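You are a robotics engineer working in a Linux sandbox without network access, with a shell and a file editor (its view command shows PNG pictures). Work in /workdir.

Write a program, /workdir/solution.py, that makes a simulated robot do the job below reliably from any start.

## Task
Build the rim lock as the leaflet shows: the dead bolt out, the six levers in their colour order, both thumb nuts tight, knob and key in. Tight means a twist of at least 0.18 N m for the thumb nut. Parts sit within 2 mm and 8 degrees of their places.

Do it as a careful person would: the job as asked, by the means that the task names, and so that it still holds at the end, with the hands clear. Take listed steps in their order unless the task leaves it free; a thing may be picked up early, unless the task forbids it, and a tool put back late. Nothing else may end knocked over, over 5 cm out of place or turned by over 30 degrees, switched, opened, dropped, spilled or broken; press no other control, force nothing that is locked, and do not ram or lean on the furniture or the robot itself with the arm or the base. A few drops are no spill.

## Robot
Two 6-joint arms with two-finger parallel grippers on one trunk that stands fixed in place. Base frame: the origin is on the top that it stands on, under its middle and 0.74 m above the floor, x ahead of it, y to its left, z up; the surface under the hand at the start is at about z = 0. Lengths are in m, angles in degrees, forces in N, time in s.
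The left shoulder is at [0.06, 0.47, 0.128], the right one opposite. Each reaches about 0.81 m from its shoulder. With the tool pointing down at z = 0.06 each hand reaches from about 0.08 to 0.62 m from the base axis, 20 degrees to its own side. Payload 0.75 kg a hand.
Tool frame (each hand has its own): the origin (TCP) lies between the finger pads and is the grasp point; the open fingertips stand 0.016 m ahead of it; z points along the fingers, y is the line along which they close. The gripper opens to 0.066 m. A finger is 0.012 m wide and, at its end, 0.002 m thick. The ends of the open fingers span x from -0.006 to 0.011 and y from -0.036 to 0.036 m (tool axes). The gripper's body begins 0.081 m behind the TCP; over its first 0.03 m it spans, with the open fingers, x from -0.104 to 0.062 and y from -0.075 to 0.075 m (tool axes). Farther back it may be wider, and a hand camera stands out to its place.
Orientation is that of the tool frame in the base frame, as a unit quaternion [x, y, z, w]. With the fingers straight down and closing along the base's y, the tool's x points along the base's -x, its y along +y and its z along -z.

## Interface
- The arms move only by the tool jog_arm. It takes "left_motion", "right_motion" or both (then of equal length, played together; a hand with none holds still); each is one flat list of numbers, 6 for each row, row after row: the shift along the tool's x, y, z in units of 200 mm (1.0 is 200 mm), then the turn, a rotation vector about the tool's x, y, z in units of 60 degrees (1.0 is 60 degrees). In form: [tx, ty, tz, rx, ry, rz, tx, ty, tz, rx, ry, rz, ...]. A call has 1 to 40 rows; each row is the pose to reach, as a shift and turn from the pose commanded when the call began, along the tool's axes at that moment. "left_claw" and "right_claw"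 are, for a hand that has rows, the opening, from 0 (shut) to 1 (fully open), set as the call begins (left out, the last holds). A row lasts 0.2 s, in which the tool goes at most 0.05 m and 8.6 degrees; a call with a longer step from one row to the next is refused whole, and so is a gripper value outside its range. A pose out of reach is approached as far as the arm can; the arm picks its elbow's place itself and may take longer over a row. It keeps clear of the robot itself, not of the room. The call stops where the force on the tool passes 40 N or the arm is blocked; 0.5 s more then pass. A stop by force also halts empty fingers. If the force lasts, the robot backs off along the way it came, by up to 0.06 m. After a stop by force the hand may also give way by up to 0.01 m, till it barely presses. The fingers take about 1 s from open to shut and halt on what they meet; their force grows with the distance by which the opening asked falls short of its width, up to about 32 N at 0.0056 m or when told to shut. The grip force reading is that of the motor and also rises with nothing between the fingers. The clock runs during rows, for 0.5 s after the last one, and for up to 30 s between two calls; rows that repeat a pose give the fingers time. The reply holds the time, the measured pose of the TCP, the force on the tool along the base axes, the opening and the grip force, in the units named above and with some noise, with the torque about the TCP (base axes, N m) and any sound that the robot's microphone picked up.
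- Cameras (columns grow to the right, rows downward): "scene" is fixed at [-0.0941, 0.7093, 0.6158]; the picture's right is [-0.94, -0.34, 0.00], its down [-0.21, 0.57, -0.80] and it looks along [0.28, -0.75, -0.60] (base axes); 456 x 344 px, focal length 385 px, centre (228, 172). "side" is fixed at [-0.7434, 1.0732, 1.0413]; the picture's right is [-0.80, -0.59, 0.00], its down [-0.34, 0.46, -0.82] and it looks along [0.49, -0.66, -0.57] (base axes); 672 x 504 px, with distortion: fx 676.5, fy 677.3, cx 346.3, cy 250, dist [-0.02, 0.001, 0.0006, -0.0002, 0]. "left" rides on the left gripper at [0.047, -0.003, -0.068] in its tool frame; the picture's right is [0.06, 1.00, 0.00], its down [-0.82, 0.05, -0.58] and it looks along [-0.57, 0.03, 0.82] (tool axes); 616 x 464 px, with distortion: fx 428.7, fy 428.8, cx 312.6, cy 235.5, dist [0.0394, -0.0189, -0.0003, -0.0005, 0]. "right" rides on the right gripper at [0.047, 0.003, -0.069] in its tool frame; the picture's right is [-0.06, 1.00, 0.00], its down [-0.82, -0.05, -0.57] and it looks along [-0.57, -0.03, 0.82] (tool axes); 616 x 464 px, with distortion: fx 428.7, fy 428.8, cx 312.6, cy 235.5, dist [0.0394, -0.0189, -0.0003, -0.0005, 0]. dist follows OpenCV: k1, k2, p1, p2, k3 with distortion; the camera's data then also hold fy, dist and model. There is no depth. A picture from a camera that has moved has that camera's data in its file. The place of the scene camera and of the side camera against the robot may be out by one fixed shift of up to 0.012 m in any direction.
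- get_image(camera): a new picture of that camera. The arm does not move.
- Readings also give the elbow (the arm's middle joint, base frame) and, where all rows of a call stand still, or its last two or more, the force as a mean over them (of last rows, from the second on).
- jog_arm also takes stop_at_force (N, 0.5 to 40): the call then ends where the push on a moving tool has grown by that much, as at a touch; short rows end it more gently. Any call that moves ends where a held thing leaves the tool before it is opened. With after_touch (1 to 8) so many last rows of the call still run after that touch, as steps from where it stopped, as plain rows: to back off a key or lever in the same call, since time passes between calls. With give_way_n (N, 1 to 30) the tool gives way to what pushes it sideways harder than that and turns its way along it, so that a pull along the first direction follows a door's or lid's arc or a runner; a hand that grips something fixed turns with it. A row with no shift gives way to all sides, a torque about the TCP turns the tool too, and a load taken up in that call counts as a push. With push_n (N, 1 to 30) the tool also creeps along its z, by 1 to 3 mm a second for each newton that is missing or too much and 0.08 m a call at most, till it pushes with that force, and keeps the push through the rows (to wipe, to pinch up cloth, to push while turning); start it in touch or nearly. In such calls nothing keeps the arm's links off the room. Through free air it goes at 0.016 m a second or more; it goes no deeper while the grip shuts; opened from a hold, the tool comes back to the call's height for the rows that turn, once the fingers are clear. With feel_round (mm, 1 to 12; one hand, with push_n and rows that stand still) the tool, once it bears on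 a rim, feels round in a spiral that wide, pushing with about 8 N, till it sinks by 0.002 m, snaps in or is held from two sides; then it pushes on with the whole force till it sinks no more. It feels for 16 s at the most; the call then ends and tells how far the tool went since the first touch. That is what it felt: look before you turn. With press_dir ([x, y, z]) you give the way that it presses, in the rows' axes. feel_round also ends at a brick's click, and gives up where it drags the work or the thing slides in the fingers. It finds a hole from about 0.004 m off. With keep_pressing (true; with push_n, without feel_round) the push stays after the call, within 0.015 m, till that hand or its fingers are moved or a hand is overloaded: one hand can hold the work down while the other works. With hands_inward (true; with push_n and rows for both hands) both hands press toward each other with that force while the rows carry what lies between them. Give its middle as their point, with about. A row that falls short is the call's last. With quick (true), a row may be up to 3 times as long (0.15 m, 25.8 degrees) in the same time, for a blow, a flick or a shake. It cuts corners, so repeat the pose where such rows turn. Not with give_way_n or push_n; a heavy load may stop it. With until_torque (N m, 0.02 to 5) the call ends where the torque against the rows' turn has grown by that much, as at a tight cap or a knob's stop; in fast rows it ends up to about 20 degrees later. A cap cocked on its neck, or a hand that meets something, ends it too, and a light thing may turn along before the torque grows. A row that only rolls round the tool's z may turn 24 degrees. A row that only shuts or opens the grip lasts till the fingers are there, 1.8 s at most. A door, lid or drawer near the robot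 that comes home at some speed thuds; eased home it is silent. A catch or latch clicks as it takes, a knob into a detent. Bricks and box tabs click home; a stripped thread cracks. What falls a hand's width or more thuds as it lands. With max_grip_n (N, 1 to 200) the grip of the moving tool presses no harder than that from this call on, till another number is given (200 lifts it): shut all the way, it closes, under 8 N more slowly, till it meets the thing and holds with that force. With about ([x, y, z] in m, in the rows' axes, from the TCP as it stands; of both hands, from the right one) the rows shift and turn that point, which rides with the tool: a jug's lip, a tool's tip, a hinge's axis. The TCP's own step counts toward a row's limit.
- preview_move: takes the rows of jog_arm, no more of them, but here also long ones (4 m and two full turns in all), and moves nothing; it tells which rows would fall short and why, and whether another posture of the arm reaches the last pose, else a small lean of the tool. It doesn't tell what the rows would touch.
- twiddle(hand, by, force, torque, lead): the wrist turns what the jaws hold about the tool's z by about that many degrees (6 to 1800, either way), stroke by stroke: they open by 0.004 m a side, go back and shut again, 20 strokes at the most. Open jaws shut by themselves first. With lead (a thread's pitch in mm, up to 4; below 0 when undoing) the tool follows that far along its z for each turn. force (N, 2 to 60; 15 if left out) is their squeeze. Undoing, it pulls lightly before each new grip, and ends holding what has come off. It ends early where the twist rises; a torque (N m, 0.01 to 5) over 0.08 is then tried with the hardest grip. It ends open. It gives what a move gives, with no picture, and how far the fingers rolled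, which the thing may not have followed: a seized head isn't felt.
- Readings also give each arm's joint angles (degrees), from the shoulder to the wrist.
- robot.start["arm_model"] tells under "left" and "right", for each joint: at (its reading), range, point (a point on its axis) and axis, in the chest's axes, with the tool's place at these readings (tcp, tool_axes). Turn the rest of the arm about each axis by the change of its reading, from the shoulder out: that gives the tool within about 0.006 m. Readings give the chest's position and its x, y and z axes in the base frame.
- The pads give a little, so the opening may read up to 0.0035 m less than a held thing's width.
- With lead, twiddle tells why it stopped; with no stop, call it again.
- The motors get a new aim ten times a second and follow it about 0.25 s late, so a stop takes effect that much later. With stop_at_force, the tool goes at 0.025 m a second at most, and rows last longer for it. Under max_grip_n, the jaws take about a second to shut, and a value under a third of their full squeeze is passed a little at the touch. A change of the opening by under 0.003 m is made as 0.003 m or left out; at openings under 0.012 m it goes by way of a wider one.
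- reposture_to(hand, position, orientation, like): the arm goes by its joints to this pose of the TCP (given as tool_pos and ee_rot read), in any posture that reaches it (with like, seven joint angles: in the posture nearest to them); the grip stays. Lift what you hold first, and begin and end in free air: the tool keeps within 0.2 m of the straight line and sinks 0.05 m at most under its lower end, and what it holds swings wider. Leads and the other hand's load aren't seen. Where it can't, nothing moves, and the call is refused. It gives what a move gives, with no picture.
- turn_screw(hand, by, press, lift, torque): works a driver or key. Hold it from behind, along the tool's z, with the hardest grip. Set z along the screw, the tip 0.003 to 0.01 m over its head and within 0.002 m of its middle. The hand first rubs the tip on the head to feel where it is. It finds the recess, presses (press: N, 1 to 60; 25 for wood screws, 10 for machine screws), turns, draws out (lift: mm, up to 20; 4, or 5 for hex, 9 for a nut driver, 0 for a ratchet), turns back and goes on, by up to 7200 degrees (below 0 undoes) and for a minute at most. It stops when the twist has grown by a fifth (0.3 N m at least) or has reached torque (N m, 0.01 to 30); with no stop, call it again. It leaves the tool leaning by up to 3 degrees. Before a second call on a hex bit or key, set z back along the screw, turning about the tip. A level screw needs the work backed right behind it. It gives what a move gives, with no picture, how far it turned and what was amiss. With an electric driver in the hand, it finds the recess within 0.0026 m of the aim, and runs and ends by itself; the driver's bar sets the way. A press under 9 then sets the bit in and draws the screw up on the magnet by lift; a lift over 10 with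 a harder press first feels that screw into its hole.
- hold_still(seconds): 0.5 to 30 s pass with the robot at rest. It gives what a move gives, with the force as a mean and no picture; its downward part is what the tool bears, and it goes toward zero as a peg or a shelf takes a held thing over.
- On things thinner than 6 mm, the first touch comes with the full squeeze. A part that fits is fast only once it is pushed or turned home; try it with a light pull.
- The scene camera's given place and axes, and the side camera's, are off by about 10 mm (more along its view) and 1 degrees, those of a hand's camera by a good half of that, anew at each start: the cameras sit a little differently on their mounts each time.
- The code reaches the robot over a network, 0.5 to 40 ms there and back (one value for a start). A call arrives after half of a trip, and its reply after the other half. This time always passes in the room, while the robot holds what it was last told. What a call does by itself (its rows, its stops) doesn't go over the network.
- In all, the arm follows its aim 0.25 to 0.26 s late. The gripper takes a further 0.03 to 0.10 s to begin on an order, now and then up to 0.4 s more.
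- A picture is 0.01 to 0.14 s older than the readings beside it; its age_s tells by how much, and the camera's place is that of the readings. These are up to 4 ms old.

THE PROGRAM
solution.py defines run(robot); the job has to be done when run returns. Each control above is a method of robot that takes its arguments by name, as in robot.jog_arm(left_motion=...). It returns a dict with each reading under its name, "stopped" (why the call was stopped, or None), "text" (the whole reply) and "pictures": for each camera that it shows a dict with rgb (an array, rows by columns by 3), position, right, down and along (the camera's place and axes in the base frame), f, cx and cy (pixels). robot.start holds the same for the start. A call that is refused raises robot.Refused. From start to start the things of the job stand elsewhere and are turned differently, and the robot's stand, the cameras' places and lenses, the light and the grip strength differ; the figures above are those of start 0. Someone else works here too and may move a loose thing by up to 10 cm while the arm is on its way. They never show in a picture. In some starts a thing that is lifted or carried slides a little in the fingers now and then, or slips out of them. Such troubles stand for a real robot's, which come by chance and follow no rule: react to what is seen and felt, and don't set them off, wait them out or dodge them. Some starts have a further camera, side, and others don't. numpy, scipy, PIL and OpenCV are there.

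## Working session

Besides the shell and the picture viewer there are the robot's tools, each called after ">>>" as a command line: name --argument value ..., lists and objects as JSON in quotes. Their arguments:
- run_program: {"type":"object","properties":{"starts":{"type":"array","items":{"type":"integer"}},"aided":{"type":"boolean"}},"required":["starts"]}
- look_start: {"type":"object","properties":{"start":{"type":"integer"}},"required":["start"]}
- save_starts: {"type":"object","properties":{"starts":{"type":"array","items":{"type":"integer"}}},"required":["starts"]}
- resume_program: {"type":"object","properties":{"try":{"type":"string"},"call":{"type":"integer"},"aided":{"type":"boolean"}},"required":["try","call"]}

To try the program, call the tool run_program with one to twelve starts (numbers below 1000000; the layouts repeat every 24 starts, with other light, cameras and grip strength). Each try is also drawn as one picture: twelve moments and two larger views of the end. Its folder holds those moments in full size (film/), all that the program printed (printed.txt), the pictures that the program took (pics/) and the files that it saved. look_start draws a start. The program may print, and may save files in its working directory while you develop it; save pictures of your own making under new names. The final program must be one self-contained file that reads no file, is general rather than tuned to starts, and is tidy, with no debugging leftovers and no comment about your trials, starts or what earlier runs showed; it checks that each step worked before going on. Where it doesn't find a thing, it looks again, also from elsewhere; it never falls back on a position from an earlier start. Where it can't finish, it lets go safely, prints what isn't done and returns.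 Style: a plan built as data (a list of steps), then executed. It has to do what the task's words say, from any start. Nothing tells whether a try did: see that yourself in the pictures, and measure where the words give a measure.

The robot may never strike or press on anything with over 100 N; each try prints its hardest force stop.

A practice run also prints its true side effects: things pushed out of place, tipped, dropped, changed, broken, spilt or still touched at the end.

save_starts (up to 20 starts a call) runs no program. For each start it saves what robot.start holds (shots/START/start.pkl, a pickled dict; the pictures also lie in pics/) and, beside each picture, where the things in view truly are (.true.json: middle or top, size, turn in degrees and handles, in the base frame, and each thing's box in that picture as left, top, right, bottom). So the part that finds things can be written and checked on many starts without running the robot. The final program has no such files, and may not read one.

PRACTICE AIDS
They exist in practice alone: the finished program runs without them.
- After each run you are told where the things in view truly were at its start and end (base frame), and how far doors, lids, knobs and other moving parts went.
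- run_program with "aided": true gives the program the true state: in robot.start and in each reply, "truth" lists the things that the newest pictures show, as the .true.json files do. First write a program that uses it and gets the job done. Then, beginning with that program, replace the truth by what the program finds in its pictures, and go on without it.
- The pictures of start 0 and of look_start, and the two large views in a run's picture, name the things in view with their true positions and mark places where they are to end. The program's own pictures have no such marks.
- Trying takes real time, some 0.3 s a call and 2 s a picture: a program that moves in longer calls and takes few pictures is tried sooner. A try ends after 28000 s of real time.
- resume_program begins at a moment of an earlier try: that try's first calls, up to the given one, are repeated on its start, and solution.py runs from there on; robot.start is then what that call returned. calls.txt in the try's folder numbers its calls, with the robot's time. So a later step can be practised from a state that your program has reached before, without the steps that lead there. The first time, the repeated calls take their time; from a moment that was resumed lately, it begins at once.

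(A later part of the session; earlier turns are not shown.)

```bash
cd /workdir && ls && cat src/85_builder* && cat src/90_plan* && cat src/95_run*
```

```text
dev
final.py
keep
mk.sh
pics
runs
shots
solution.py
src
src_022
src_025
src_026
src_028
src_029
src_036
src_040
start0
tmp


# ---------------------------------------------------------------- building the lock

THREAD_START = 5.0  # how high a nut stands when it meets the thread
RUNNING_TWIST, TIGHT_TWIST, AMPLE_TWIST = 0.15, 0.20, 0.24  # N m beyond the wrist's friction


class Builder(Handler):
    """Carries out the steps of the plan."""

    def choose(self, part, good_enough):
        """The best Move to the seat and, unless that is cheap, the best one to a free spot; one of them is not None."""
        for daring in (0, 1.2, 3, 6):
            planner = Planner(self.rig, self.bench, part, daring)
            move = planner.direct(part.place)
            aside = None if move and move.cost < good_enough else planner.roundabout()
            if move or aside:
                return move, aside
        raise Snag(f"there is no way to take the {part.name}")

    def fetch(self, part):
        """Takes a part with a grip that can also fit it; if there is no good one, first puts it down better."""
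        for go in range(5):
            if go:
                self.bench.find(part)
            move, aside = self.choose(part, 12 + 8 * go)
            note("move", move and (move.arm.side, round(move.cost, 1), move.take.opening, move.take.short, move.leave.opening, move.leave.short, round(180 - lean(move.take.place @ move.grip.place)), round(180 - lean(move.leave.place @ move.grip.place))))
            note("aside" if aside else "-", aside and (aside.arm.side, round(aside.cost, 1), aside.take.opening, aside.take.short, aside.leave.opening, aside.leave.short, round(180 - lean(aside.take.place @ aside.grip.place)), round(180 - lean(aside.leave.place @ aside.grip.place))))
            if move and not (aside and aside.cost < move.cost):
                self.take(part, move)
                return move.arm
            self.take(part, aside)
            self.set_down(aside.arm)
        raise Snag(f"the {part.name} does not come to lie well")

    def plan_leave(self, step, arm, before=None):
        """How the part, as it sits in the hand, can be left on its seat; else it is put down to be taken anew."""
        part, grip, seats = arm.held, self.held_grip(arm), arm.held.seats()
        if before:
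            seats = [(apart(before.place, seat)[1] / 5, seat) for _, seat in seats]
        leave = Planner(self.rig, self.bench, part).leave(arm, grip, seats, step.drop + min(step.drop, 2.5))
        if leave is None or not step.allows(grip, 5):
            self.set_down(arm)
            raise Snag(f"the {part.name} sat badly in the fingers")
        return leave

    def peek(self, arm):
        """Looks at the case past a part that hides it, from a little aside."""
        home, shape, room = arm.hand, self.landmark()[0], self.rig.room(arm)
        blockers, options = [(arm.held.shape, inv(arm.camera) @ arm.in_hand, 1.5)], []
        view = self.rig.picture(arm)
        for spin in spins(45):
            hand = at(*apply(spin, (30, 0, 12))) @ home
            if posture_cost(arm, hand) is not None and room.gap(hand_bulk(round(arm.width)), hand) > 8:
                place = inv(hand @ arm.camera) @ self.bench.case.place
                options.append((len(view.visible(shape, place, blockers + view.blockers([]))[0]), hand))
        if options:
            arm.glide(max(options, key=lambda option: option[0])[1])
            self.set_by_case(self.rig.picture(arm))
            arm.glide(home)

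    def sink(self, step, arm, tip, gate, goal, end):
        """Takes a frame on the hand down by way of a gate to a height over its goal; tells whether it got there."""
        arm.settle(raised(gate, step.entry + 3.5), tip, (0.9, 0.9, 2, 2, 2, 1.5 * step.play[2]), goes=5)
        note("over", arm.miss(goal, tip), end)
        led, coaxing = tip, step.coaxing if arm.held.grip.slant < 20 else PECKING
        if step.through:
            led = self.lower(arm, gate, tip, step.entry, step.through.height, step.play, 1.2, coaxing)
            coaxing = step.through.coaxing
        if led is None or self.lower(arm, goal, led, step.entry, end, step.play, step.enough, coaxing) is None:
            return False
        if step.slide is not None:
            arm.settle(goal @ at(step.slide, 0, end + 0.5), tip, (0.5, 1, 2, 3, 3, 3), goes=3, free=False)
            note("slid", arm.miss(goal, tip))
        return True

    def insert(self, step, arm):
        """Brings the part in the hand down onto its seat; returns how to leave it there."""
        base, case = arm.held.base, self.bench.case
        guide = self.bench.named(step.through.name)[0] if step.through else base
        leave, up = self.plan_leave(step, arm), at(*apply(rz(heading(case.place)), (*step.beside, step.entry + 10)))
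        self.rig.travel(arm, up @ leave.place @ inv(arm.in_hand))
        for _ in range(3 if step.needs else 6):
            self.check_hold(arm)
            view = self.rig.picture(arm)
            self.look_in_hand(view)
            if not self.set_by_case(view):
                self.peek(arm)
            elif guide is not case:
                self.look_at_part(view, guide, spread(.5, .4, .05, .05, .05, .4))
            leave = self.plan_leave(step, arm, leave)
            if apart(arm.hand @ arm.in_hand, leave.place)[1] > 5:
                self.rig.travel(arm, up @ leave.place @ inv(arm.in_hand))
                continue
            goal = at(*apply(base.place @ step.seat, step.lead)) @ rz(heading(case.place))
            tip, end = arm.in_hand @ inv(leave.place) @ goal, THREAD_START if step.screwed else leave.short
            gate = level(guide.place @ inv(case.place @ guide.seat) @ goal, goal[2, 3]) if step.through else goal
            if self.sink(step, arm, tip, gate, goal, end):
                return leave
            arm.glide(raised(goal, step.entry + 6) @ inv(tip))
            arm.glide(up @ goal @ inv(tip))
        self.set_down(arm)
        if step.needs:
            self.push_home(step.needs)
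        raise Snag(f"the {step.name} does not go in")

    def grip_nut(self, arm, nut):
        """Turns the open hand back, centres its axis on the nut and shuts it; returns how far it may turn."""
        def centre(within):
            goal = pose(rz(heading(arm.hand)) @ rx(180), apply(nut.place, (0, 0, 4.5)))
            on_axis = inv(from_step(arm.offsets[9:])) @ at(0, 0, FINGER_TIP)
            return arm.settle(goal, on_axis, (within, within, 1.2 * within, 2, 2, 20), 4)

        room, load = self.rig.room(arm, nut), hand_bulk(round(arm.width))
        angles = [a for a in range(-165, 166, 15) if room.gap(load, arm.fix @ arm.chain(np.r_[arm.q[:5], a])[-1]) < 1]
        first = max([a + 15 for a in angles if a < arm.q[5]], default=-165)
        last = min([a - 15 for a in angles if a > arm.q[5]], default=165)
        if not centre(2.5):
            raise Snag("the hand is not over the nut")
        arm.roll(first, 23)
        if not self.look_at_part(self.rig.picture(arm), nut, spread(.5, .5, .5, .1, .1, .1)):
            raise Snag("the nut does not show between the fingers")
        centre(1.1)
        note("centred", to_step(inv(self.bench.case.place) @ nut.place)[:3])
        arm.work_fingers(0)
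        if arm.width < 23:
            raise Snag("the fingers did not close on the nut")
        return last

    def screw(self, arm, nut):
        """Runs a nut down its stud in strokes of the wrist, slowly near the end, and tightens it; the fingers end open."""
        arm.roll(min(arm.aim[5] + 90, 165), 5, until_torque=RUNNING_TWIST)
        friction, opening = [], 34
        self.let_go(arm, opening, arm.hand @ arm.in_hand)
        nut.cov = spread(.5, .5, .5, .5, .5, .5)
        for _ in range(14):
            last = self.grip_nut(arm, nut)
            arm.roll(arm.aim[5] + 3, 1.5)
            friction.append(arm.twist)
            stride = 21 if self.off_seat(nut, nut.step.seat)[2] > 2.2 else 5
            free = arm.twist < AMPLE_TWIST and arm.roll(last, stride, until_torque=RUNNING_TWIST)
            note("stroke", len(friction), free, friction[-1], arm.twist, arm.width, arm.q[5], arm.force)
            tight = not free and self.tighten(arm, min(np.median(friction), 0.1))
            arm.work_fingers(opening)
            if tight:
                return
            nut.place = raised(nut.place, -0.7 * free)
        raise Snag("the nut does not come tight")

    def tighten(self, arm, friction):
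        """Turns on by a few degrees at most, as the fingers then slide; tells whether the wrist bears the twist wanted."""
        twists = []
        while len(twists) < 3 or len(twists) < 6 and np.mean(twists[-3:]) < AMPLE_TWIST:
            arm.roll(arm.aim[5] + (1 if twists else 3), 3.1)
            note("  tighten", arm.q[5], arm.aim[5] - arm.q[5], arm.twist, arm.width)
            twists.append(arm.twist - friction)
        return np.mean(twists[-3:]) > TIGHT_TWIST

    def off_seat(self, part, seat):
        """The step from a seat in the case's axes to the part's place, about the part's middle."""
        middle = at(*part.kind.middle)
        return to_step(inv(self.bench.case.place @ seat @ middle) @ part.place @ middle)

    def see_seat(self, part, seat, view):
        """How far a view shows the part off a seat; None if it does not show there."""
        self.set_by_case(view)
        part.place, part.cov = self.bench.case.place @ seat, spread(1.2, 1, 0.7, 2, 2, 2)
        if not self.look_at_part(view, part, 0):
            return None
        if part.kind.stacked and self.bench.likeness([view], part.kind, part.place) < 0.25:
            return None
        miss, middle = self.off_seat(part, seat), at(*part.kind.middle)
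        note("seated", miss, self.bench.likeness([view], part.kind, part.place))
        turned = rz(miss[5] * (len(part.kind.twins) == 1))
        part.place = self.bench.case.place @ seat @ middle @ at(*miss[:2], 0) @ turned @ inv(middle)
        return miss

    def look_at_seat(self, part, seat, earlier=()):
        point = apply(self.bench.case.place @ seat, part.kind.patch).mean(axis=0)
        return self.rig.look(point, 140 + part.kind.size / 2, unlike=earlier)

    def seated(self, step, part, views=()):
        """Whether the part is on its seat, by the views given or by one more; if so, it belongs to the lock from now on."""
        seat, views = part.base.seat @ step.seat, list(views)
        for k in range(len(views) + 1):
            view = views[k] if k < len(views) else self.look_at_seat(part, seat, views)
            miss = view and self.see_seat(part, seat, view)
            if miss is not None and np.all(np.abs(miss) < step.limits):
                part.seat = seat
                return True
        return False

    def on_thread(self, step, nut):
        miss = self.off_seat(nut, step.seat)
        return np.linalg.norm(miss[:2]) < 3 and miss[2] < THREAD_START + 2.5 and lean(nut.place) < 12

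    def fit(self, step):
        """Takes a part, brings it to its seat and checks that it sits there."""
        part = min((part for part in self.bench.named(step.name) if part.seat is None), key=lambda part: part.place is None)
        part.step, part.base = step, self.bench.named(step.on)[0]
        if not part.sure:
            last, seat = part.place, part.base.seat @ step.seat
            near = last is not None and np.linalg.norm(self.off_seat(part, seat)[:2]) < 6
            if near and not step.screwed and self.seated(step, part):
                return
            part.place = last
            self.bench.find(part)
        part.sure = False
        if step.screwed and self.on_thread(step, part):
            part.place = level(part.place, part.place[2, 3])
            move = Planner(self.rig, self.bench, part).direct(part.place)
            if move is None:
                raise Lost("the nut on its stud is out of reach")
            arm = move.arm
            self.grasp(part, move)
        else:
            arm = self.fetch(part)
            leave = self.insert(step, arm)
        if step.screwed:
            self.screw(arm, part)
        else:
            self.let_go(arm, leave.opening, leave.place)
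        self.back_off(arm)
        if not self.seated(step, part, [self.rig.picture(arm)]):
            raise Snag(f"the {part.name} does not sit right")

    def plan_shove(self, part, point, way, length):
        """The arm that has most room for a shove, and the poses of its fingertips at the beginning and at the end."""
        options, fingers = [], hand_bulk(0)
        for arm in self.rig.arms:
            room = self.rig.room(arm, part)
            for nearer, tilt, spin in itertools.product((0, 1.5), (0, -6, 6, -13, 13), spins(90)):
                start = at(*point + nearer * way) @ rx(tilt) @ spin @ DOWN
                hand = start @ inv(TIPS)
                touch = next(free for free in itertools.count(0, 0.2) if part.shape.gap(fingers, at(*free * way) @ hand) < 0.1)
                start, end = part.place @ start, part.place @ at(*(touch + length) * way) @ start
                cost = posture_cost(arm, start @ inv(TIPS))
                gap = min(touch, *[room.gap(fingers, tips @ inv(TIPS)) for tips in (raised(start, 30), start, end)])
                if cost is not None and gap > -1.5:
                    options.append((cost + max(0, 3 - gap), arm, start, end))
        if not options:
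            raise Snag(f"there is no room to push the {part.name}")
        return min(options, key=lambda option: option[0])[1:]

    def shove(self, part, point, way, length):
        """Brings the shut fingertips down at a point of a part, and pushes the part so far that way, all in its axes."""
        arm, *ends = self.plan_shove(part, point, way, length)
        before = part.place
        arm.take_aim()
        self.rig.travel(arm, raised(ends[0], 25) @ inv(TIPS), 0)
        arm.work_fingers(0)
        self.set_by_case(self.rig.picture(arm))
        start, end = (part.place @ inv(before) @ tips for tips in ends)
        along = (inv(end) @ part.place)[:3, :3] @ way
        arm.settle(raised(start, 14), TIPS, (1.2, 1.2, 3, 2, 2, 2), goes=3)
        arm.glide(start @ inv(TIPS))
        arm.settle(start, TIPS, (1.5, 1.5, 1, 2, 2, 2), goes=3)
        for _ in range(5):
            note("push", arm.side, along, arm.miss(end, TIPS), arm.force)
            if arm.miss(end, TIPS)[:3] @ along < 0.3:
                break
            arm.nudge(end, TIPS, (*(1.2 - 0.8 * np.abs(along)), 2, 2, 2), free=False)
        arm.glide(raised(start, 30) @ inv(TIPS))

    def push_home(self, step):
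        """Shoves a bolt that lies too far in, or askew, until a picture shows it on its seat."""
        part, views = self.bench.named(step.name)[0], []
        for _ in range(8):
            views += filter(None, [self.look_at_seat(part, part.seat, views[-1:])])
            if not views or self.see_seat(part, part.seat, views[-1]) is None:
                continue
            moved = inv(self.bench.case.place @ part.seat) @ part.place
            for point, axis, least, most in step.shoves:
                off = (apply(moved, point) - point)[axis]
                if not least < off < most:
                    self.shove(part, point, -np.sign(off) * np.eye(3)[axis], abs(off))
                    break
            else:
                return
        raise Lost(f"the {part.name} does not go home")

    def carry_out(self, step):
        for arm in self.rig.arms:
            arm.caution = CAUTION
        for _ in range(12):
            try:
                for arm in self.rig.arms if self.snagged else ():
                    self.recover(arm)
                self.snagged = False
                return step.action(self, step)
            except Snag as snag:
                print(f"{step.name}: {snag}")
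                note("SNAG", snag)
                self.snagged = True
        raise Lost(f"the {step.name} could not be fitted")

    def withdraw(self):
        """Leaves both hands empty and clear of the work, as far as they can be."""
        for arm, _ in itertools.product(self.rig.arms, range(2)):
            try:
                if self.snagged:
                    self.recover(arm)
                self.rig.park(arm)
            except (Snag, Lost) as trouble:
                print(f"The {arm.side} hand could not withdraw: {trouble}")
                self.snagged = True


# ---------------------------------------------------------------- the plan

SEAT_LIMITS = np.array([1.7, 1.7, 2, 4.5, 4.5, 6])
# A part that another passes through, the height down to which that keeps to it, and what helps it on from there.
Gate = collections.namedtuple("Gate", "name height coaxing")
# Where the fingertips come down in a part's axes, along which axis they push, and between what limits no push is needed there.
Shove = collections.namedtuple("Shove", "point axis least most")


class FitStep:
    """A part goes down onto its seat, which is given in the axes of the thing that it sits on.

    entry    its height when it first meets something
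    lead     the point of it that is aimed
    play     its room in x, y and heading
    drop     how far it may fall into place
    enough   how near it must get
    through  its Gate
    pitches  those of the grips that will do
    slide    if nothing holds it along x, where it is led from its seat once down
    slack    how much further off it may lie in x, y and heading, as it is then pushed home
    needs    the PushStep that is done again if it does not go in
    beside   where it shows best, in x and y from its hole
    wobble   how loosely it sits
    coaxing  what helps it in
    """
    action = staticmethod(Builder.fit)

    def __init__(self, name, on, seat, entry, lead=(0, 0, 0), play=(0.5, 0.5, 1.5), drop=3, enough=2.5, through=None,
                 slide=None, slack=(0, 0, 0), needs=None, pitches=(-90, 90), screwed=False, beside=(0, 0), wobble=1,
                 coaxing=PECKING):
        self.name, self.on, self.seat, self.entry, self.lead, self.play = name, on, seat, entry, lead, play
        self.drop, self.enough, self.through, self.slide, self.needs = drop, enough, through, slide, needs
        self.pitches, self.screwed, self.beside, self.coaxing = pitches, screwed, beside, coaxing
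        self.limits = SEAT_LIMITS * (wobble, wobble, 1, wobble, wobble, wobble) + (*slack[:2], 0, 0, 0, slack[2])

    def allows(self, grip, slack=1):
        return self.pitches[0] - slack < grip.pitch < self.pitches[1] + slack and grip.slant < 60


class PushStep:
    """A bolt is pushed home with these Shoves, as far as it needs them."""
    action = staticmethod(Builder.push_home)

    def __init__(self, name, *shoves):
        self.name, self.shoves = name, shoves


LEVER_ORDER = "red", "white", "blue", "black", "green", "purple"
BOLT_OUT = PushStep("dead bolt", Shove((15.3, 0, 12), 0, -1, np.inf))
LATCH_OUT = PushStep("latch", Shove((2.1, 0, 12), 0, -1, np.inf))
LATCH_STRAIGHT = PushStep("latch", *LATCH_OUT.shoves, Shove((-9, 0, 3), 1, -1.1, 1.1))
PLAN = [
    FitStep("dead bolt", "case", at(15.87, -6, FLOOR), 22.45, lead=(44, 0, 0), play=(0.6, 0.4, 0.7), slide=0, slack=(3, 0, 0)),
    BOLT_OUT,
    *[FitStep(colour + " lever", "case", at(*PIVOT, FLOOR + 3 + 2.5 * k), 19.45 - 2.5 * k, lead=(47.9, 0, 0),
              play=(0.4, 0.5, 0.6), needs=BOLT_OUT) for k, colour in enumerate(LEVER_ORDER)],
    FitStep("key bush", "case", at(*KEY_PIN, FLOOR), 18.4, play=(0.5, 0.5, 5), drop=9),
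    FitStep("packing washer", "case", at(*PIVOT, FLOOR + 18), 4.5, play=(0.8, 0.8, 5), pitches=(-20, 20)),
    FitStep("latch", "case", at(30.1, 27.8, FLOOR), 22.45, lead=(30, 0, 0), play=(0.6, 0.4, 0.7), drop=10, slide=0,
            slack=(3, 3, 3)),
    LATCH_STRAIGHT,
    FitStep("latch spring", "case", at(-31.3, 28, -10.4), 5.7, play=(0.6, 0.5, 2), slide=-1.5, pitches=(-20, 20),
            needs=LATCH_STRAIGHT),
    LATCH_STRAIGHT,
    FitStep("follower", "case", at(*FOLLOWER_HOLE, FLOOR), 16.8, play=(0.4, 0.4, 1.5), drop=0, enough=1.6,
            through=Gate("latch", 4, PECKING), needs=LATCH_STRAIGHT),
    LATCH_OUT,
    BOLT_OUT,
    FitStep("cover", "case", at(0, 0, 0), 12, lead=(0, -33, 0), play=(0.5, 0.5, 0.4)),
    *[FitStep("thumb nut", "case", at(*stud, COVER_THICKNESS), 9.5, play=(0.5, 0.5, 5), enough=1.8, pitches=(0, 0), screwed=True,
              coaxing=FEELING) for stud in STUDS],
    FitStep("key", "case", at(*KEYHOLE, -13.4), 15.9, play=(0.4, 0.4, 1), enough=1.8, through=Gate("cover", 12, ROCKING),
            beside=(8, 0), wobble=1.6, coaxing=FEELING),
    FitStep("knob", "follower", at(0, 0, 3.2), 34.3, play=(0.4, 0.4, 1.2), pitches=(20, 60), wobble=1.8),
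]
PART_NAMES = [step.name for step in PLAN if isinstance(step, FitStep)]




def run(robot):
    rig = Rig(robot)
    bench = Bench(rig, PART_NAMES)
    builder, left = Builder(rig, bench), list(PLAN)
    try:
        bench.survey()
        while left:
            builder.carry_out(left[0])
            left.pop(0)
        print("The lock is built.")
    except Exception as trouble:
        print(f"Stopped: {trouble}. Not done: {', '.join(step.name for step in left)}.")
        builder.snagged = True
    builder.withdraw()
```

```bash
cd /workdir && ls runs/041_start2008 && grep -n -i -E "seated|step|shove|push|give|lost" runs/041_start2008/log.txt | tail -120
```

```text
calls.txt
film
film.png
log.txt
pics
pics.pkl
printed.txt
solution.py
state0.pkl
state1.pkl
state10.pkl
state11.pkl
state12.pkl
state13.pkl
state14.pkl
state15.pkl
state16.pkl
state17.pkl
state2.pkl
state3.pkl
state4.pkl
state5.pkl
state6.pkl
state7.pkl
texts.txt
194:[292 p54] seated [-2.22  1.11 -0.48 -0.36  0.36 -1.26] 0.66
196:==== step 11 latch call 292 cpu 56 real 809
199:[294 p55] seated [-1.72  1.19  0.15 -0.81  0.08 -1.15] 0.68
201:[302 p56] push left [ 0.  1. -0.] [ 0.14  4.95 -0.46  0.05 -0.25  0.15] [-0.5  2.4  0.1]
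202:[303 p56] push left [ 0.  1. -0.] [-0.52 -1.2   0.03  1.71 -0.45  0.11] [0.5 0.8 0.8]
205:[307 p57] seated [ 0.36  0.84 -0.27  0.06 -0.39 -0.7 ] 0.53
208:[316 p58] push right [-0.   -0.99 -0.1 ] [ 0.37 -9.27 -0.43 -0.27 -0.25  0.02] [-0.3  1.2 -0.7]
209:[317 p58] push right [-0.   -0.99 -0.1 ] [-0.23 -1.83 -0.78 -2.45 -0.42  0.07] [-1.1  0.1  2.9]
210:[318 p58] push right [-0.   -0.99 -0.1 ] [ 0.16  0.23 -0.54 -2.95 -0.28 -0.15] [-1.3 -1.3  0.1]
213:[321 p59] seated [ 0.11 -0.92  0.02  0.24 -0.13  1.43] 0.58
215:[332 p60] push right [ 0.99 -0.    0.1 ] [ 4.75  0.12  0.31  0.07 -0.36  0.14] [ 0.1  1.3 -0.2]
216:[333 p60] push right [ 0.99 -0.    0.1 ] [ 0.46 -1.01  0.4   0.37 -1.46 -0.08] [-0.2  2.1 -0.5]
217:[334 p60] push right [ 0.99 -0.    0.1 ] [ 0.52 -0.05  0.42  0.11 -1.55 -0.1 ] [ 1.  -1.6 -0.3]
218:[335 p60] push right [ 0.99 -0.    0.1 ] [-0.77  0.35  1.04 -0.04 -1.82  0.05] [ 0.1 -3.8 -0.5]
221:[339 p61] seated [ 0.08  0.83 -0.32 -0.32  0.19 -1.23] 0.68
223:==== step 12 latch spring call 339 cpu 61 real 933
239:[363 p64] seated [ 1.07 -0.47 -0.16  0.29  2.18  0.11] 0.8
241:==== step 13 latch call 363 cpu 62 real 1035
244:[371 p65] push left [ 0.97 -0.    0.22] [ 5.72 -0.82  1.01  0.06  0.12 -0.02] [ 0.3 -0.2  0.9]
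245:[372 p65] push left [ 0.97 -0.    0.22] [ 1.88 -0.58  0.88 -0.26 -1.35  0.06] [ 0.3 -3.2 -0.5]
246:[373 p65] push left [ 0.97 -0.    0.22] [ 1.74 -1.24  1.26 -0.15 -1.79  0.22] [-0.5  3.3 -0.3]
247:[374 p65] push left [ 0.97 -0.    0.22] [ 1.39  0.78  1.47 -0.83 -2.24  0.24] [ 0.9 -2.   0.1]
248:[375 p65] push left [ 0.97 -0.    0.22] [ 1.43  0.62  1.29 -0.79 -2.25  0.24] [ 1.3 -0.9  0.5]
251:[379 p66] seated [ 0.07  1.6   0.78 -1.42  0.51 -1.38] 0.66
253:[390 p67] push right [-0.   -0.99 -0.1 ] [ 0.45 -7.58 -0.71 -0.04  0.15 -0.14] [-0.4 -1.  -0.9]
254:[391 p67] push right [-0.   -0.99 -0.1 ] [-0.54 -0.81 -0.49 -1.81 -0.13  0.05] [ 0.  -0.6 -0.3]
255:[392 p67] push right [-0.   -0.99 -0.1 ] [ 0.56  0.21 -0.45 -2.05  0.16  0.11] [0.6 0.9 0.7]
258:[395 p68] seated [ 0.07  0.9   0.29  0.12 -0.25 -1.29] 0.5
260:[403 p69] push right [-0.   -0.99 -0.1 ] [ 1.05 -7.04  0.03 -0.06  0.06  0.16] [ 0.  -0.4 -0.2]
261:[404 p69] push right [-0.   -0.99 -0.1 ] [ 0.47 -0.82  0.14 -1.76 -0.09  0.09] [0.5 2.5 0.3]
262:[405 p69] push right [-0.   -0.99 -0.1 ] [-0.08 -0.04 -0.97 -1.94 -0.14  0.13] [-0.2  2.6  1. ]
265:[409 p70] seated [ 0.73  1.16  0.31 -1.06  0.27 -1.15] 0.69
267:[418 p71] push right [-0.   -0.99 -0.1 ] [-0.96 -5.93 -1.43  0.2  -0.07 -0.26] [ 0.2 -0.2  1.8]
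268:[419 p71] push right [-0.   -0.99 -0.1 ] [ 1.48 -0.89  2.03 -1.23  0.23  0.14] [-1.  -3.7 -0.5]
269:[420 p71] push right [-0.   -0.99 -0.1 ] [ 0.78  0.21  0.19 -1.51  0.23  0.2 ] [0.  1.8 0.8]
272:[423 p72] seated [ 0.12  1.13  0.02  0.07 -0.17 -1.1 ] 0.39
274:[432 p73] push right [-0.   -0.99 -0.1 ] [-0.66 -5.79 -0.5  -0.09  0.   -0.27] [-0.1  0.1  0. ]
275:[433 p73] push right [-0.   -0.99 -0.1 ] [ 0.78 -0.34  0.81 -1.51  0.28 -0.19] [ 0.5 -3.  -1.4]
278:[437 p74] seated [ 0.77  1.2   0.36 -0.68  0.23 -1.09] 0.69
280:[448 p75] push right [-0.   -0.99 -0.1 ] [ 0.27 -7.4   0.2  -0.1  -0.66 -0.23] [-0.3 -2.6 -0.3]
281:[449 p75] push right [-0.   -0.99 -0.1 ] [ 0.09 -0.94  0.16 -1.91 -0.73  0.16] [0.7 0.9 0.7]
282:[450 p75] push right [-0.   -0.99 -0.1 ] [-0.64  0.09 -0.92 -2.16 -0.81 -0.1 ] [-0.2 -0.2  0.1]
285:[453 p76] seated [ 0.17  1.03 -0.07  0.04 -0.24 -1.17] 0.41
287:[462 p77] push right [-0.   -0.99 -0.1 ] [ 0.03 -6.51 -0.58  0.27  0.28 -0.31] [-0.1 -2.1  0.1]
288:[463 p77] push right [-0.   -0.99 -0.1 ] [ 1.82 -0.05  0.87 -1.4   0.62  0.1 ] [-0.4 -0.7  0.1]
291:[467 p78] seated [ 0.81  1.07  0.63 -1.33  0.01 -1.08] 0.68
293:[477 p79] push right [-0.   -0.99 -0.1 ] [-1.41 -6.79 -1.6  -0.34 -0.31  0.15] [ 0.1 -1.4 -0.2]
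294:[478 p79] push right [-0.   -0.99 -0.1 ] [ 0.57 -0.49 -0.07 -2.06  0.06  0.2 ] [-0.1 -2.2 -1.6]
295:[479 p79] push right [-0.   -0.99 -0.1 ] [ 1.19 -0.29 -0.14 -2.09  0.23  0.2 ] [ 0.4  2.6 -0.1]
296:[480 p79] push right [-0.   -0.99 -0.1 ] [ 0.73 -0.38 -0.18 -2.06  0.11  0.08] [-1.   1.9 -1.2]
297:[481 p79] push right [-0.   -0.99 -0.1 ] [ 1.37 -0.32  0.18 -2.08  0.23  0.09] [-0.4  0.8 -0.1]
300:[485 p80] seated [ 0.14  1.   -0.08  0.08 -0.22 -1.17] 0.41
302:[494 p81] push right [-0.   -0.99 -0.1 ] [ 1.12 -6.33  0.14  0.35  0.26  0.03] [ 0.1 -2.7 -0.8]
303:[495 p81] push right [-0.   -0.99 -0.1 ] [ 0.65 -0.25  0.21 -1.26  0.1   0.43] [-0.5  0.3 -0.1]
306:    try: b.carry_out(step)
309:    return _carry(self,step)
311:    return step.action(self, step)
313:  File "solution.py", line 2375, in push_home
314:    raise Lost(f"the {part.name} does not go home")
315:<run_path>.Lost: the latch does not go home
319:==== step 14 follower call 496 cpu 75 real 1251
353:[559 p90] seated [-0.18  0.03 -0.15 -0.23 -0.44 -0.74] 0.97
355:==== step 15 latch call 559 cpu 85 real 1393
358:[561 p91] seated [-0.04  1.18  0.93 -1.48  0.57 -0.65] 0.64
360:==== step 16 dead bolt call 561 cpu 85 real 1395
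363:[563 p92] seated [-3.2  -0.35  0.07  2.14  1.54  0.34] 0.34
365:[570 p93] push left [ 0.  1. -0.] [ 1.05  4.81 -0.48  0.2   0.17  0.  ] [-0.3 -1.2  2.2]
366:[571 p93] push left [ 0.  1. -0.] [-0.24  0.78 -1.    1.16 -0.16  0.03] [ 1.  -2.5 -1.6]
367:[572 p93] push left [ 0.  1. -0.] [-0.24  0.78 -1.    1.16 -0.16  0.03] [ 0.6 -3.1 -0.8]
368:[573 p93] push left [ 0.  1. -0.] [-0.24  0.78 -1.    1.16 -0.16  0.03] [ 0.1 -4.  -0.2]
369:[574 p93] push left [ 0.  1. -0.] [-0.24  0.78 -1.    1.16 -0.16  0.03] [ 1.3 -4.4 -0.1]
372:[580 p94] seated [-2.77  0.48 -0.15  1.06 -0.43 -0.07] 0.11
374:[591 p95] push left [ 0.  1. -0.] [0.25 3.18 0.18 0.43 0.26 0.12] [-0.5  0.4 -1.2]
375:[592 p95] push left [ 0.  1. -0.] [ 0.05  1.98  0.32  0.77  0.2  -0.13] [ 0.3 -2.2 -0.6]
376:[593 p95] push left [ 0.  1. -0.] [-0.08  1.58  0.54  0.9   0.16 -0.13] [ 0.4 -3.6 -2.8]
377:[594 p95] push left [ 0.  1. -0.] [-0.08  1.58  0.54  0.9   0.19 -0.17] [ 0.9 -1.7 -0.9]
378:[595 p95] push left [ 0.  1. -0.] [-0.08  1.58  0.54  0.9   0.19 -0.17] [ 0.7 -1.3 -1.3]
381:[599 p96] seated [-2.49  0.51 -0.09  0.93 -0.66 -0.07] 0.55
383:[607 p97] push left [ 0.  1. -0.] [-0.08  4.63 -0.21 -0.09  0.07  0.01] [ 0.4 -0.1 -1. ]
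384:[608 p97] push left [ 0.  1. -0.] [-0.12  1.14  1.26  1.03  0.12 -0.14] [ 0.7 -0.3 -2.8]
385:[609 p97] push left [ 0.  1. -0.] [-0.12  1.14  1.26  1.03  0.12 -0.14] [-0.5 -0.4 -1.7]
386:[610 p97] push left [ 0.  1. -0.] [-0.15  0.96  1.65  1.15  0.09 -0.14] [ 0.7 -0.5  0.5]
387:[611 p97] push left [ 0.  1. -0.] [-0.07  1.13  1.31  1.23  0.08 -0.13] [-1.2  3.2  2.2]
390:[616 p98] seated [-2.6   0.29 -0.36 -0.5  -0.6   0.08] 0.37
392:[627 p99] push left [ 0.  1. -0.] [ 0.4   5.02 -0.3   0.45 -0.03  0.06] [-0.3 -2.4  0.1]
393:[628 p99] push left [ 0.  1. -0.] [ 0.03  1.95 -0.46  1.28 -0.13  0.05] [ 0.2 -2.4 -0.1]
394:[629 p99] push left [ 0.  1. -0.] [ 0.03  1.89 -0.38  1.28 -0.13  0.05] [ 0.  -3.7 -1.9]
395:[630 p99] push left [ 0.  1. -0.] [ 0.01  1.74 -0.26  1.34 -0.14  0.05] [ 0.  -6.2 -1.4]
396:[631 p99] push left [ 0.  1. -0.] [ 0.01  1.74 -0.26  1.34 -0.14  0.05] [ 0.6 -5.  -1.9]
399:[635 p100] seated [-2.52  0.49 -0.11  1.01 -0.63 -0.13] 0.61
401:[644 p101] push left [ 0.  1. -0.] [-0.39  6.28 -0.2  -0.08  0.09 -0.17] [ 0.4 -0.3 -0.7]
402:[645 p101] push left [ 0.  1. -0.] [-0.16  1.65 -0.21  1.16  0.2   0.15] [-0.2 -3.9 -0.4]
403:[646 p101] push left [ 0.  1. -0.] [-0.19  1.68 -0.2   1.16  0.27  0.07] [-0.4 -1.3 -0.9]
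404:[647 p101] push left [ 0.  1. -0.] [-0.11  1.78 -0.27  1.12  0.36 -0.02] [-0.2 -3.4 -1.3]
405:[648 p101] push left [ 0.  1. -0.] [-0.14  1.77 -0.28  1.14  0.44 -0.09] [ 0.5 -4.8  0.6]
408:[653 p102] seated [-2.61  0.21 -0.33 -0.33 -0.56  0.16] 0.37
410:[662 p103] push left [ 0.  1. -0.] [-0.06  5.37 -0.71 -0.2   0.45 -0.12] [ 0.   1.2 -0.5]
411:[663 p103] push left [ 0.  1. -0.] [-0.3   2.15 -0.57  0.63  0.4  -0.05] [-0.9 -5.4 -0.7]
412:[664 p103] push left [ 0.  1. -0.] [-0.3   2.15 -0.57  0.63  0.4  -0.05] [-0.6 -3.3 -0.1]
413:[665 p103] push left [ 0.  1. -0.] [-0.3   2.15 -0.57  0.63  0.4  -0.05] [-0.6 -4.  -1.4]
414:[666 p103] push left [ 0.  1. -0.] [-0.29  1.98 -0.38  0.69  0.41 -0.06] [-0.2 -4.5 -2.5]
417:[670 p104] seated [-2.56  0.43 -0.15  0.64 -0.6  -0.09] 0.52
419:[679 p105] push left [ 0.  1. -0.] [0.38 5.57 0.03 0.28 0.21 0.24] [-0.7  2.1 -0.9]
420:[680 p105] push left [ 0.  1. -0.] [-0.09  1.69  0.25  1.27  0.13 -0.12] [ 0.6 -2.5 -0.6]
421:[681 p105] push left [ 0.  1. -0.] [-0.09  1.6   0.31  1.31  0.11 -0.19] [-0.2 -2.7  0.1]
422:[682 p105] push left [ 0.  1. -0.] [-0.18  1.6   0.31  1.31  0.11 -0.2 ] [ 0.5 -2.  -0.2]
423:[683 p105] push left [ 0.  1. -0.] [-0.1   1.58  0.28  1.33  0.12  0.09] [ 0.6 -3.5  0.7]
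426:[688 p106] seated [-1.51 -0.28 -0.43  2.66  0.17  0.45] 0.31
428:[700 p107] push left [ 0.  1. -0.] [ 0.19  4.76  0.21  0.17 -0.12 -0.  ] [-0.9  2.2 -0.5]
429:[701 p107] push left [ 0.  1. -0.] [ 0.14  1.55  0.27  1.01 -0.15 -0.04] [-0.2 -1.  -0.1]
430:[702 p107] push left [ 0.  1. -0.] [ 0.19  1.19  1.49  1.23 -0.17 -0.04] [-1.   2.3 -0.7]
431:[703 p107] push left [ 0.  1. -0.] [ 0.06  1.74 -0.14  1.18 -0.17 -0.05] [-0.5  0.2  2.7]
432:[704 p107] push left [ 0.  1. -0.] [ 0.01  1.32  0.75  1.41 -0.22 -0.04] [ 0.3  0.8 -0.7]
435:    try: b.carry_out(step)
438:    return _carry(self,step)
440:    return step.action(self, step)
442:  File "solution.py", line 2375, in push_home
443:    raise Lost(f"the {part.name} does not go home")
444:<run_path>.Lost: the dead bolt does not go home
447:==== step 17 call 706
```

```bash
cd /workdir && cat dev/x_shove.py && sed -n 1,195p runs/041_start2008/log.txt | grep -E "seated|====|SNAG|spoil|SPOIL|push" ; grep -n -A45 "def dead_bolt\|def bolt" src/40_models* | head -120
```

```text
SKIP=(8,9)
_carry=Builder.carry_out;DONE=[]
def _co(self,step):
    k=len(DONE);DONE.append(step);X,Y=np.eye(3)[:2]
    def spoil(name,point,way,length):
        part=self.bench.named(name)[0];note('SPOIL',name,way,length)
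        try: self.shove(part,point,way,length)
        except Snag as s: note('SNAG spoil',s)
    if step.name=='white lever': spoil('dead bolt',(66.8,0,12),-X,3.5)
    if step is LATCH_STRAIGHT:
        if DONE.count(step)==1:
            _carry(self,step);spoil('latch',(-9,0,3),-Y,3.3)
        else: spoil('latch',(-9,0,3),Y,1.5)
    return _carry(self,step)
Builder.carry_out=_co
==== step 0 dead bolt call 67 cpu 46 real 182
[98 p31] seated [-1.05  0.12 -0.37 -0.18  0.    0.13] 0.98
==== step 1 dead bolt call 98 cpu 47 real 226
[100 p32] seated [-0.8   0.16  0.04 -0.07 -0.05  0.13] 0.99
==== step 2 red lever call 100 cpu 47 real 228
[124 p35] seated [-0.32  0.05  0.28 -0.83  0.24 -0.41] 0.5
==== step 3 white lever call 124 cpu 49 real 268
[124 p35] SPOIL dead bolt [-1. -0. -0.] 3.5
[133 p36] push left [-0. -1.  0.] [-0.33 -6.83 -0.99  0.07 -0.16  0.11] [-0.5 -0.2  1.8]
[134 p36] push left [-0. -1.  0.] [ 0.52 -0.84 -1.46 -1.54  0.06 -0.15] [ 0.2  1.3 -0.1]
[135 p36] push left [-0. -1.  0.] [ 0.69 -0.53 -0.38 -1.72  0.07 -0.09] [-0.1 -2.7 -1.4]
[136 p36] push left [-0. -1.  0.] [ 0.71 -0.37 -0.42 -1.78  0.08 -0.09] [ 0.5 -0.8 -0.8]
[137 p36] push left [-0. -1.  0.] [ 0.71 -0.37 -0.42 -1.78  0.08 -0.09] [ 0.1 -0.6  0.1]
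[166 p39] seated [-0.33 -0.62  0.28 -0.03  0.58 -1.39] 0.5
==== step 4 blue lever call 166 cpu 51 real 369
[191 p42] seated [-0.13  0.55  0.17  0.37  0.24  0.3 ] 0.5
==== step 5 black lever call 191 cpu 52 real 445
[215 p45] seated [-0.35 -0.32 -0.1   0.2  -0.07 -0.53] 0.5
==== step 6 green lever call 215 cpu 53 real 522
[243 p48] seated [ 0.18  0.47  0.17 -0.34  0.    0.76] 0.5
==== step 7 purple lever call 243 cpu 54 real 663
[268 p51] seated [-0.48 -0.04  0.3  -0.68  0.38 -0.18] 0.5
==== step 10 latch call 268 cpu 55 real 762
[292 p54] seated [-2.22  1.11 -0.48 -0.36  0.36 -1.26] 0.66
95:def dead_bolt_shape():
96-    plate = np.array([(22.3, 11), (-59.75, 11), (-59.75, -11), (-16.55, -11), (-14.8, -6.1), (-7.9, -6.1), (-6.3, -11),
97-                      (22.3, -11)])
98-    s = Shape().prism(plate, 0, 3, solid=False).bulk(-59.7, 22.3, -6, 11, 0, 3)
99-    s.edges = s.edges[s.edges[:, :2, 0].min(axis=1) < 22]
100-    s.prism(rectangle(-52.95, -34.55, -3.1, 3.1, 2), 0, 3, hole=True).box(22.3, 59.75, -10.7, 10.7, 0, 17.5)
101-    return s.lathe(STUMP, 0, [(2.1, 3), (2.1, 20.55), (1.2, 21.55)])
102-
103-
104-def lever_shape():
105-    """A lever without its belly and gate, which differ from one to the next."""
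106-    nose, top = rectangle(0, 57.9, -12, 12, 2.5), LEVER_THICKNESS
107-    tail = [(6, 12), (-6.5, 8.5), (-8, 6.7), (-8, -6.7), (-6.5, -8.5), (6, -12), (20.9, -12), (42, -12)]
108-    s = Shape().prism(np.vstack([nose[:5], tail, nose[15:]]), 0, top, solid=False).rod(0, 0, 3.27, 0, top, hole=True)
109-    s.edges = s.edges[(s.edges[:, :2, 0].min(axis=1) < 20) | (s.edges[:, :2, 0].max(axis=1) > 43)]
110-    s.bulk(6, 57, -11.9, 11.9, 0, top).bulk(-7, 6, -8.4, 8.4, 0, top)
111-    cuts = [[(20.9, -12), (20.9, -7.45), (29.9, -7.45)]]
112-    cuts += [[(a, 3.8), (b, 3.8), (b, -3.8), (a, -3.8)] for a, b in ((38.5, 33.2), (45.5, 50.6))]
113-    for cut in cuts:
114-        s.mark([(x, y, top) for x, y in cut]).mark([(x, y, 0) for x, y in cut], (0, 0, -1))
115-    return s.mark([(7, -12, top), (7, 12, top)]).mark([(29.9, -7.45, top), (29.9, 12, top)])
116-
117-
118-def ring_shape(outer, inner, z0, z1):
119-    return Shape().rod(0, 0, outer, z0, z1).rod(0, 0, inner, z0, z1, hole=True)
120-
121-
122-def latch_shape():
123-    frame = np.array([(-44.7, 0), (27, 0), (27, 17.5), (9.1, 17.5), (9.1, 6), (-38.95, 6), (-38.95, 16.8), (-44.7, 16.8)])
124-    s = Shape().prism(frame, -13, 13, place=rx(90), solid=False).box(-38.95, 3, -8.9, 8.9, 0, 6, hole=True)
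125-    s.bulk(-44.7, -39, -13, 13, 0, 16.8).bulk(9.1, 27, -13, 13, 0, 17.5).bulk(3, 9.1, -13, 13, 0, 6)
126-    s.bulk(-39, 3, 8.9, 13, 0, 6).bulk(-39, 3, -13, -8.9, 0, 6)
127-    return s.prism(np.array([(27, 0), (44.7, 0), (44.7, 1.7), (31.5, 17.8), (27, 17.8)]), -10, 10, place=rx(90))
128-
129-
130-def follower_shape():
131-    s = Shape().rod(0, 0, 8.25, 0, 21.8).rod(0, 0, 6.1, -2.4, 0).box(-3.7, 3.7, -3.7, 3.7, -2.4, 21.8, hole=True)
132-    return s.box(-15.55, -4.3, -7.05, 7.05, 0, 9)
133-
134-
135-def cover_shape():
136-    top = COVER_THICKNESS
137-    arc = circle(*KEYHOLE, 3.92, 18, -60)[:16]
138-    s = Shape().prism(rectangle(-62, 62, -46.2, 46.2, 3.5), top - 0.05, top, solid=False).bulk(-61, 61, -45, 45, 0, top)
139-    for hole in (np.vstack([arc, [(-3.85, -42.65), (-0.05, -42.65)]]), *(circle(*stud, 2.7) for stud in STUDS)):
140-        s.mark(np.c_[np.vstack([hole, hole[:1]]), np.full(len(hole) + 1, top)])
```

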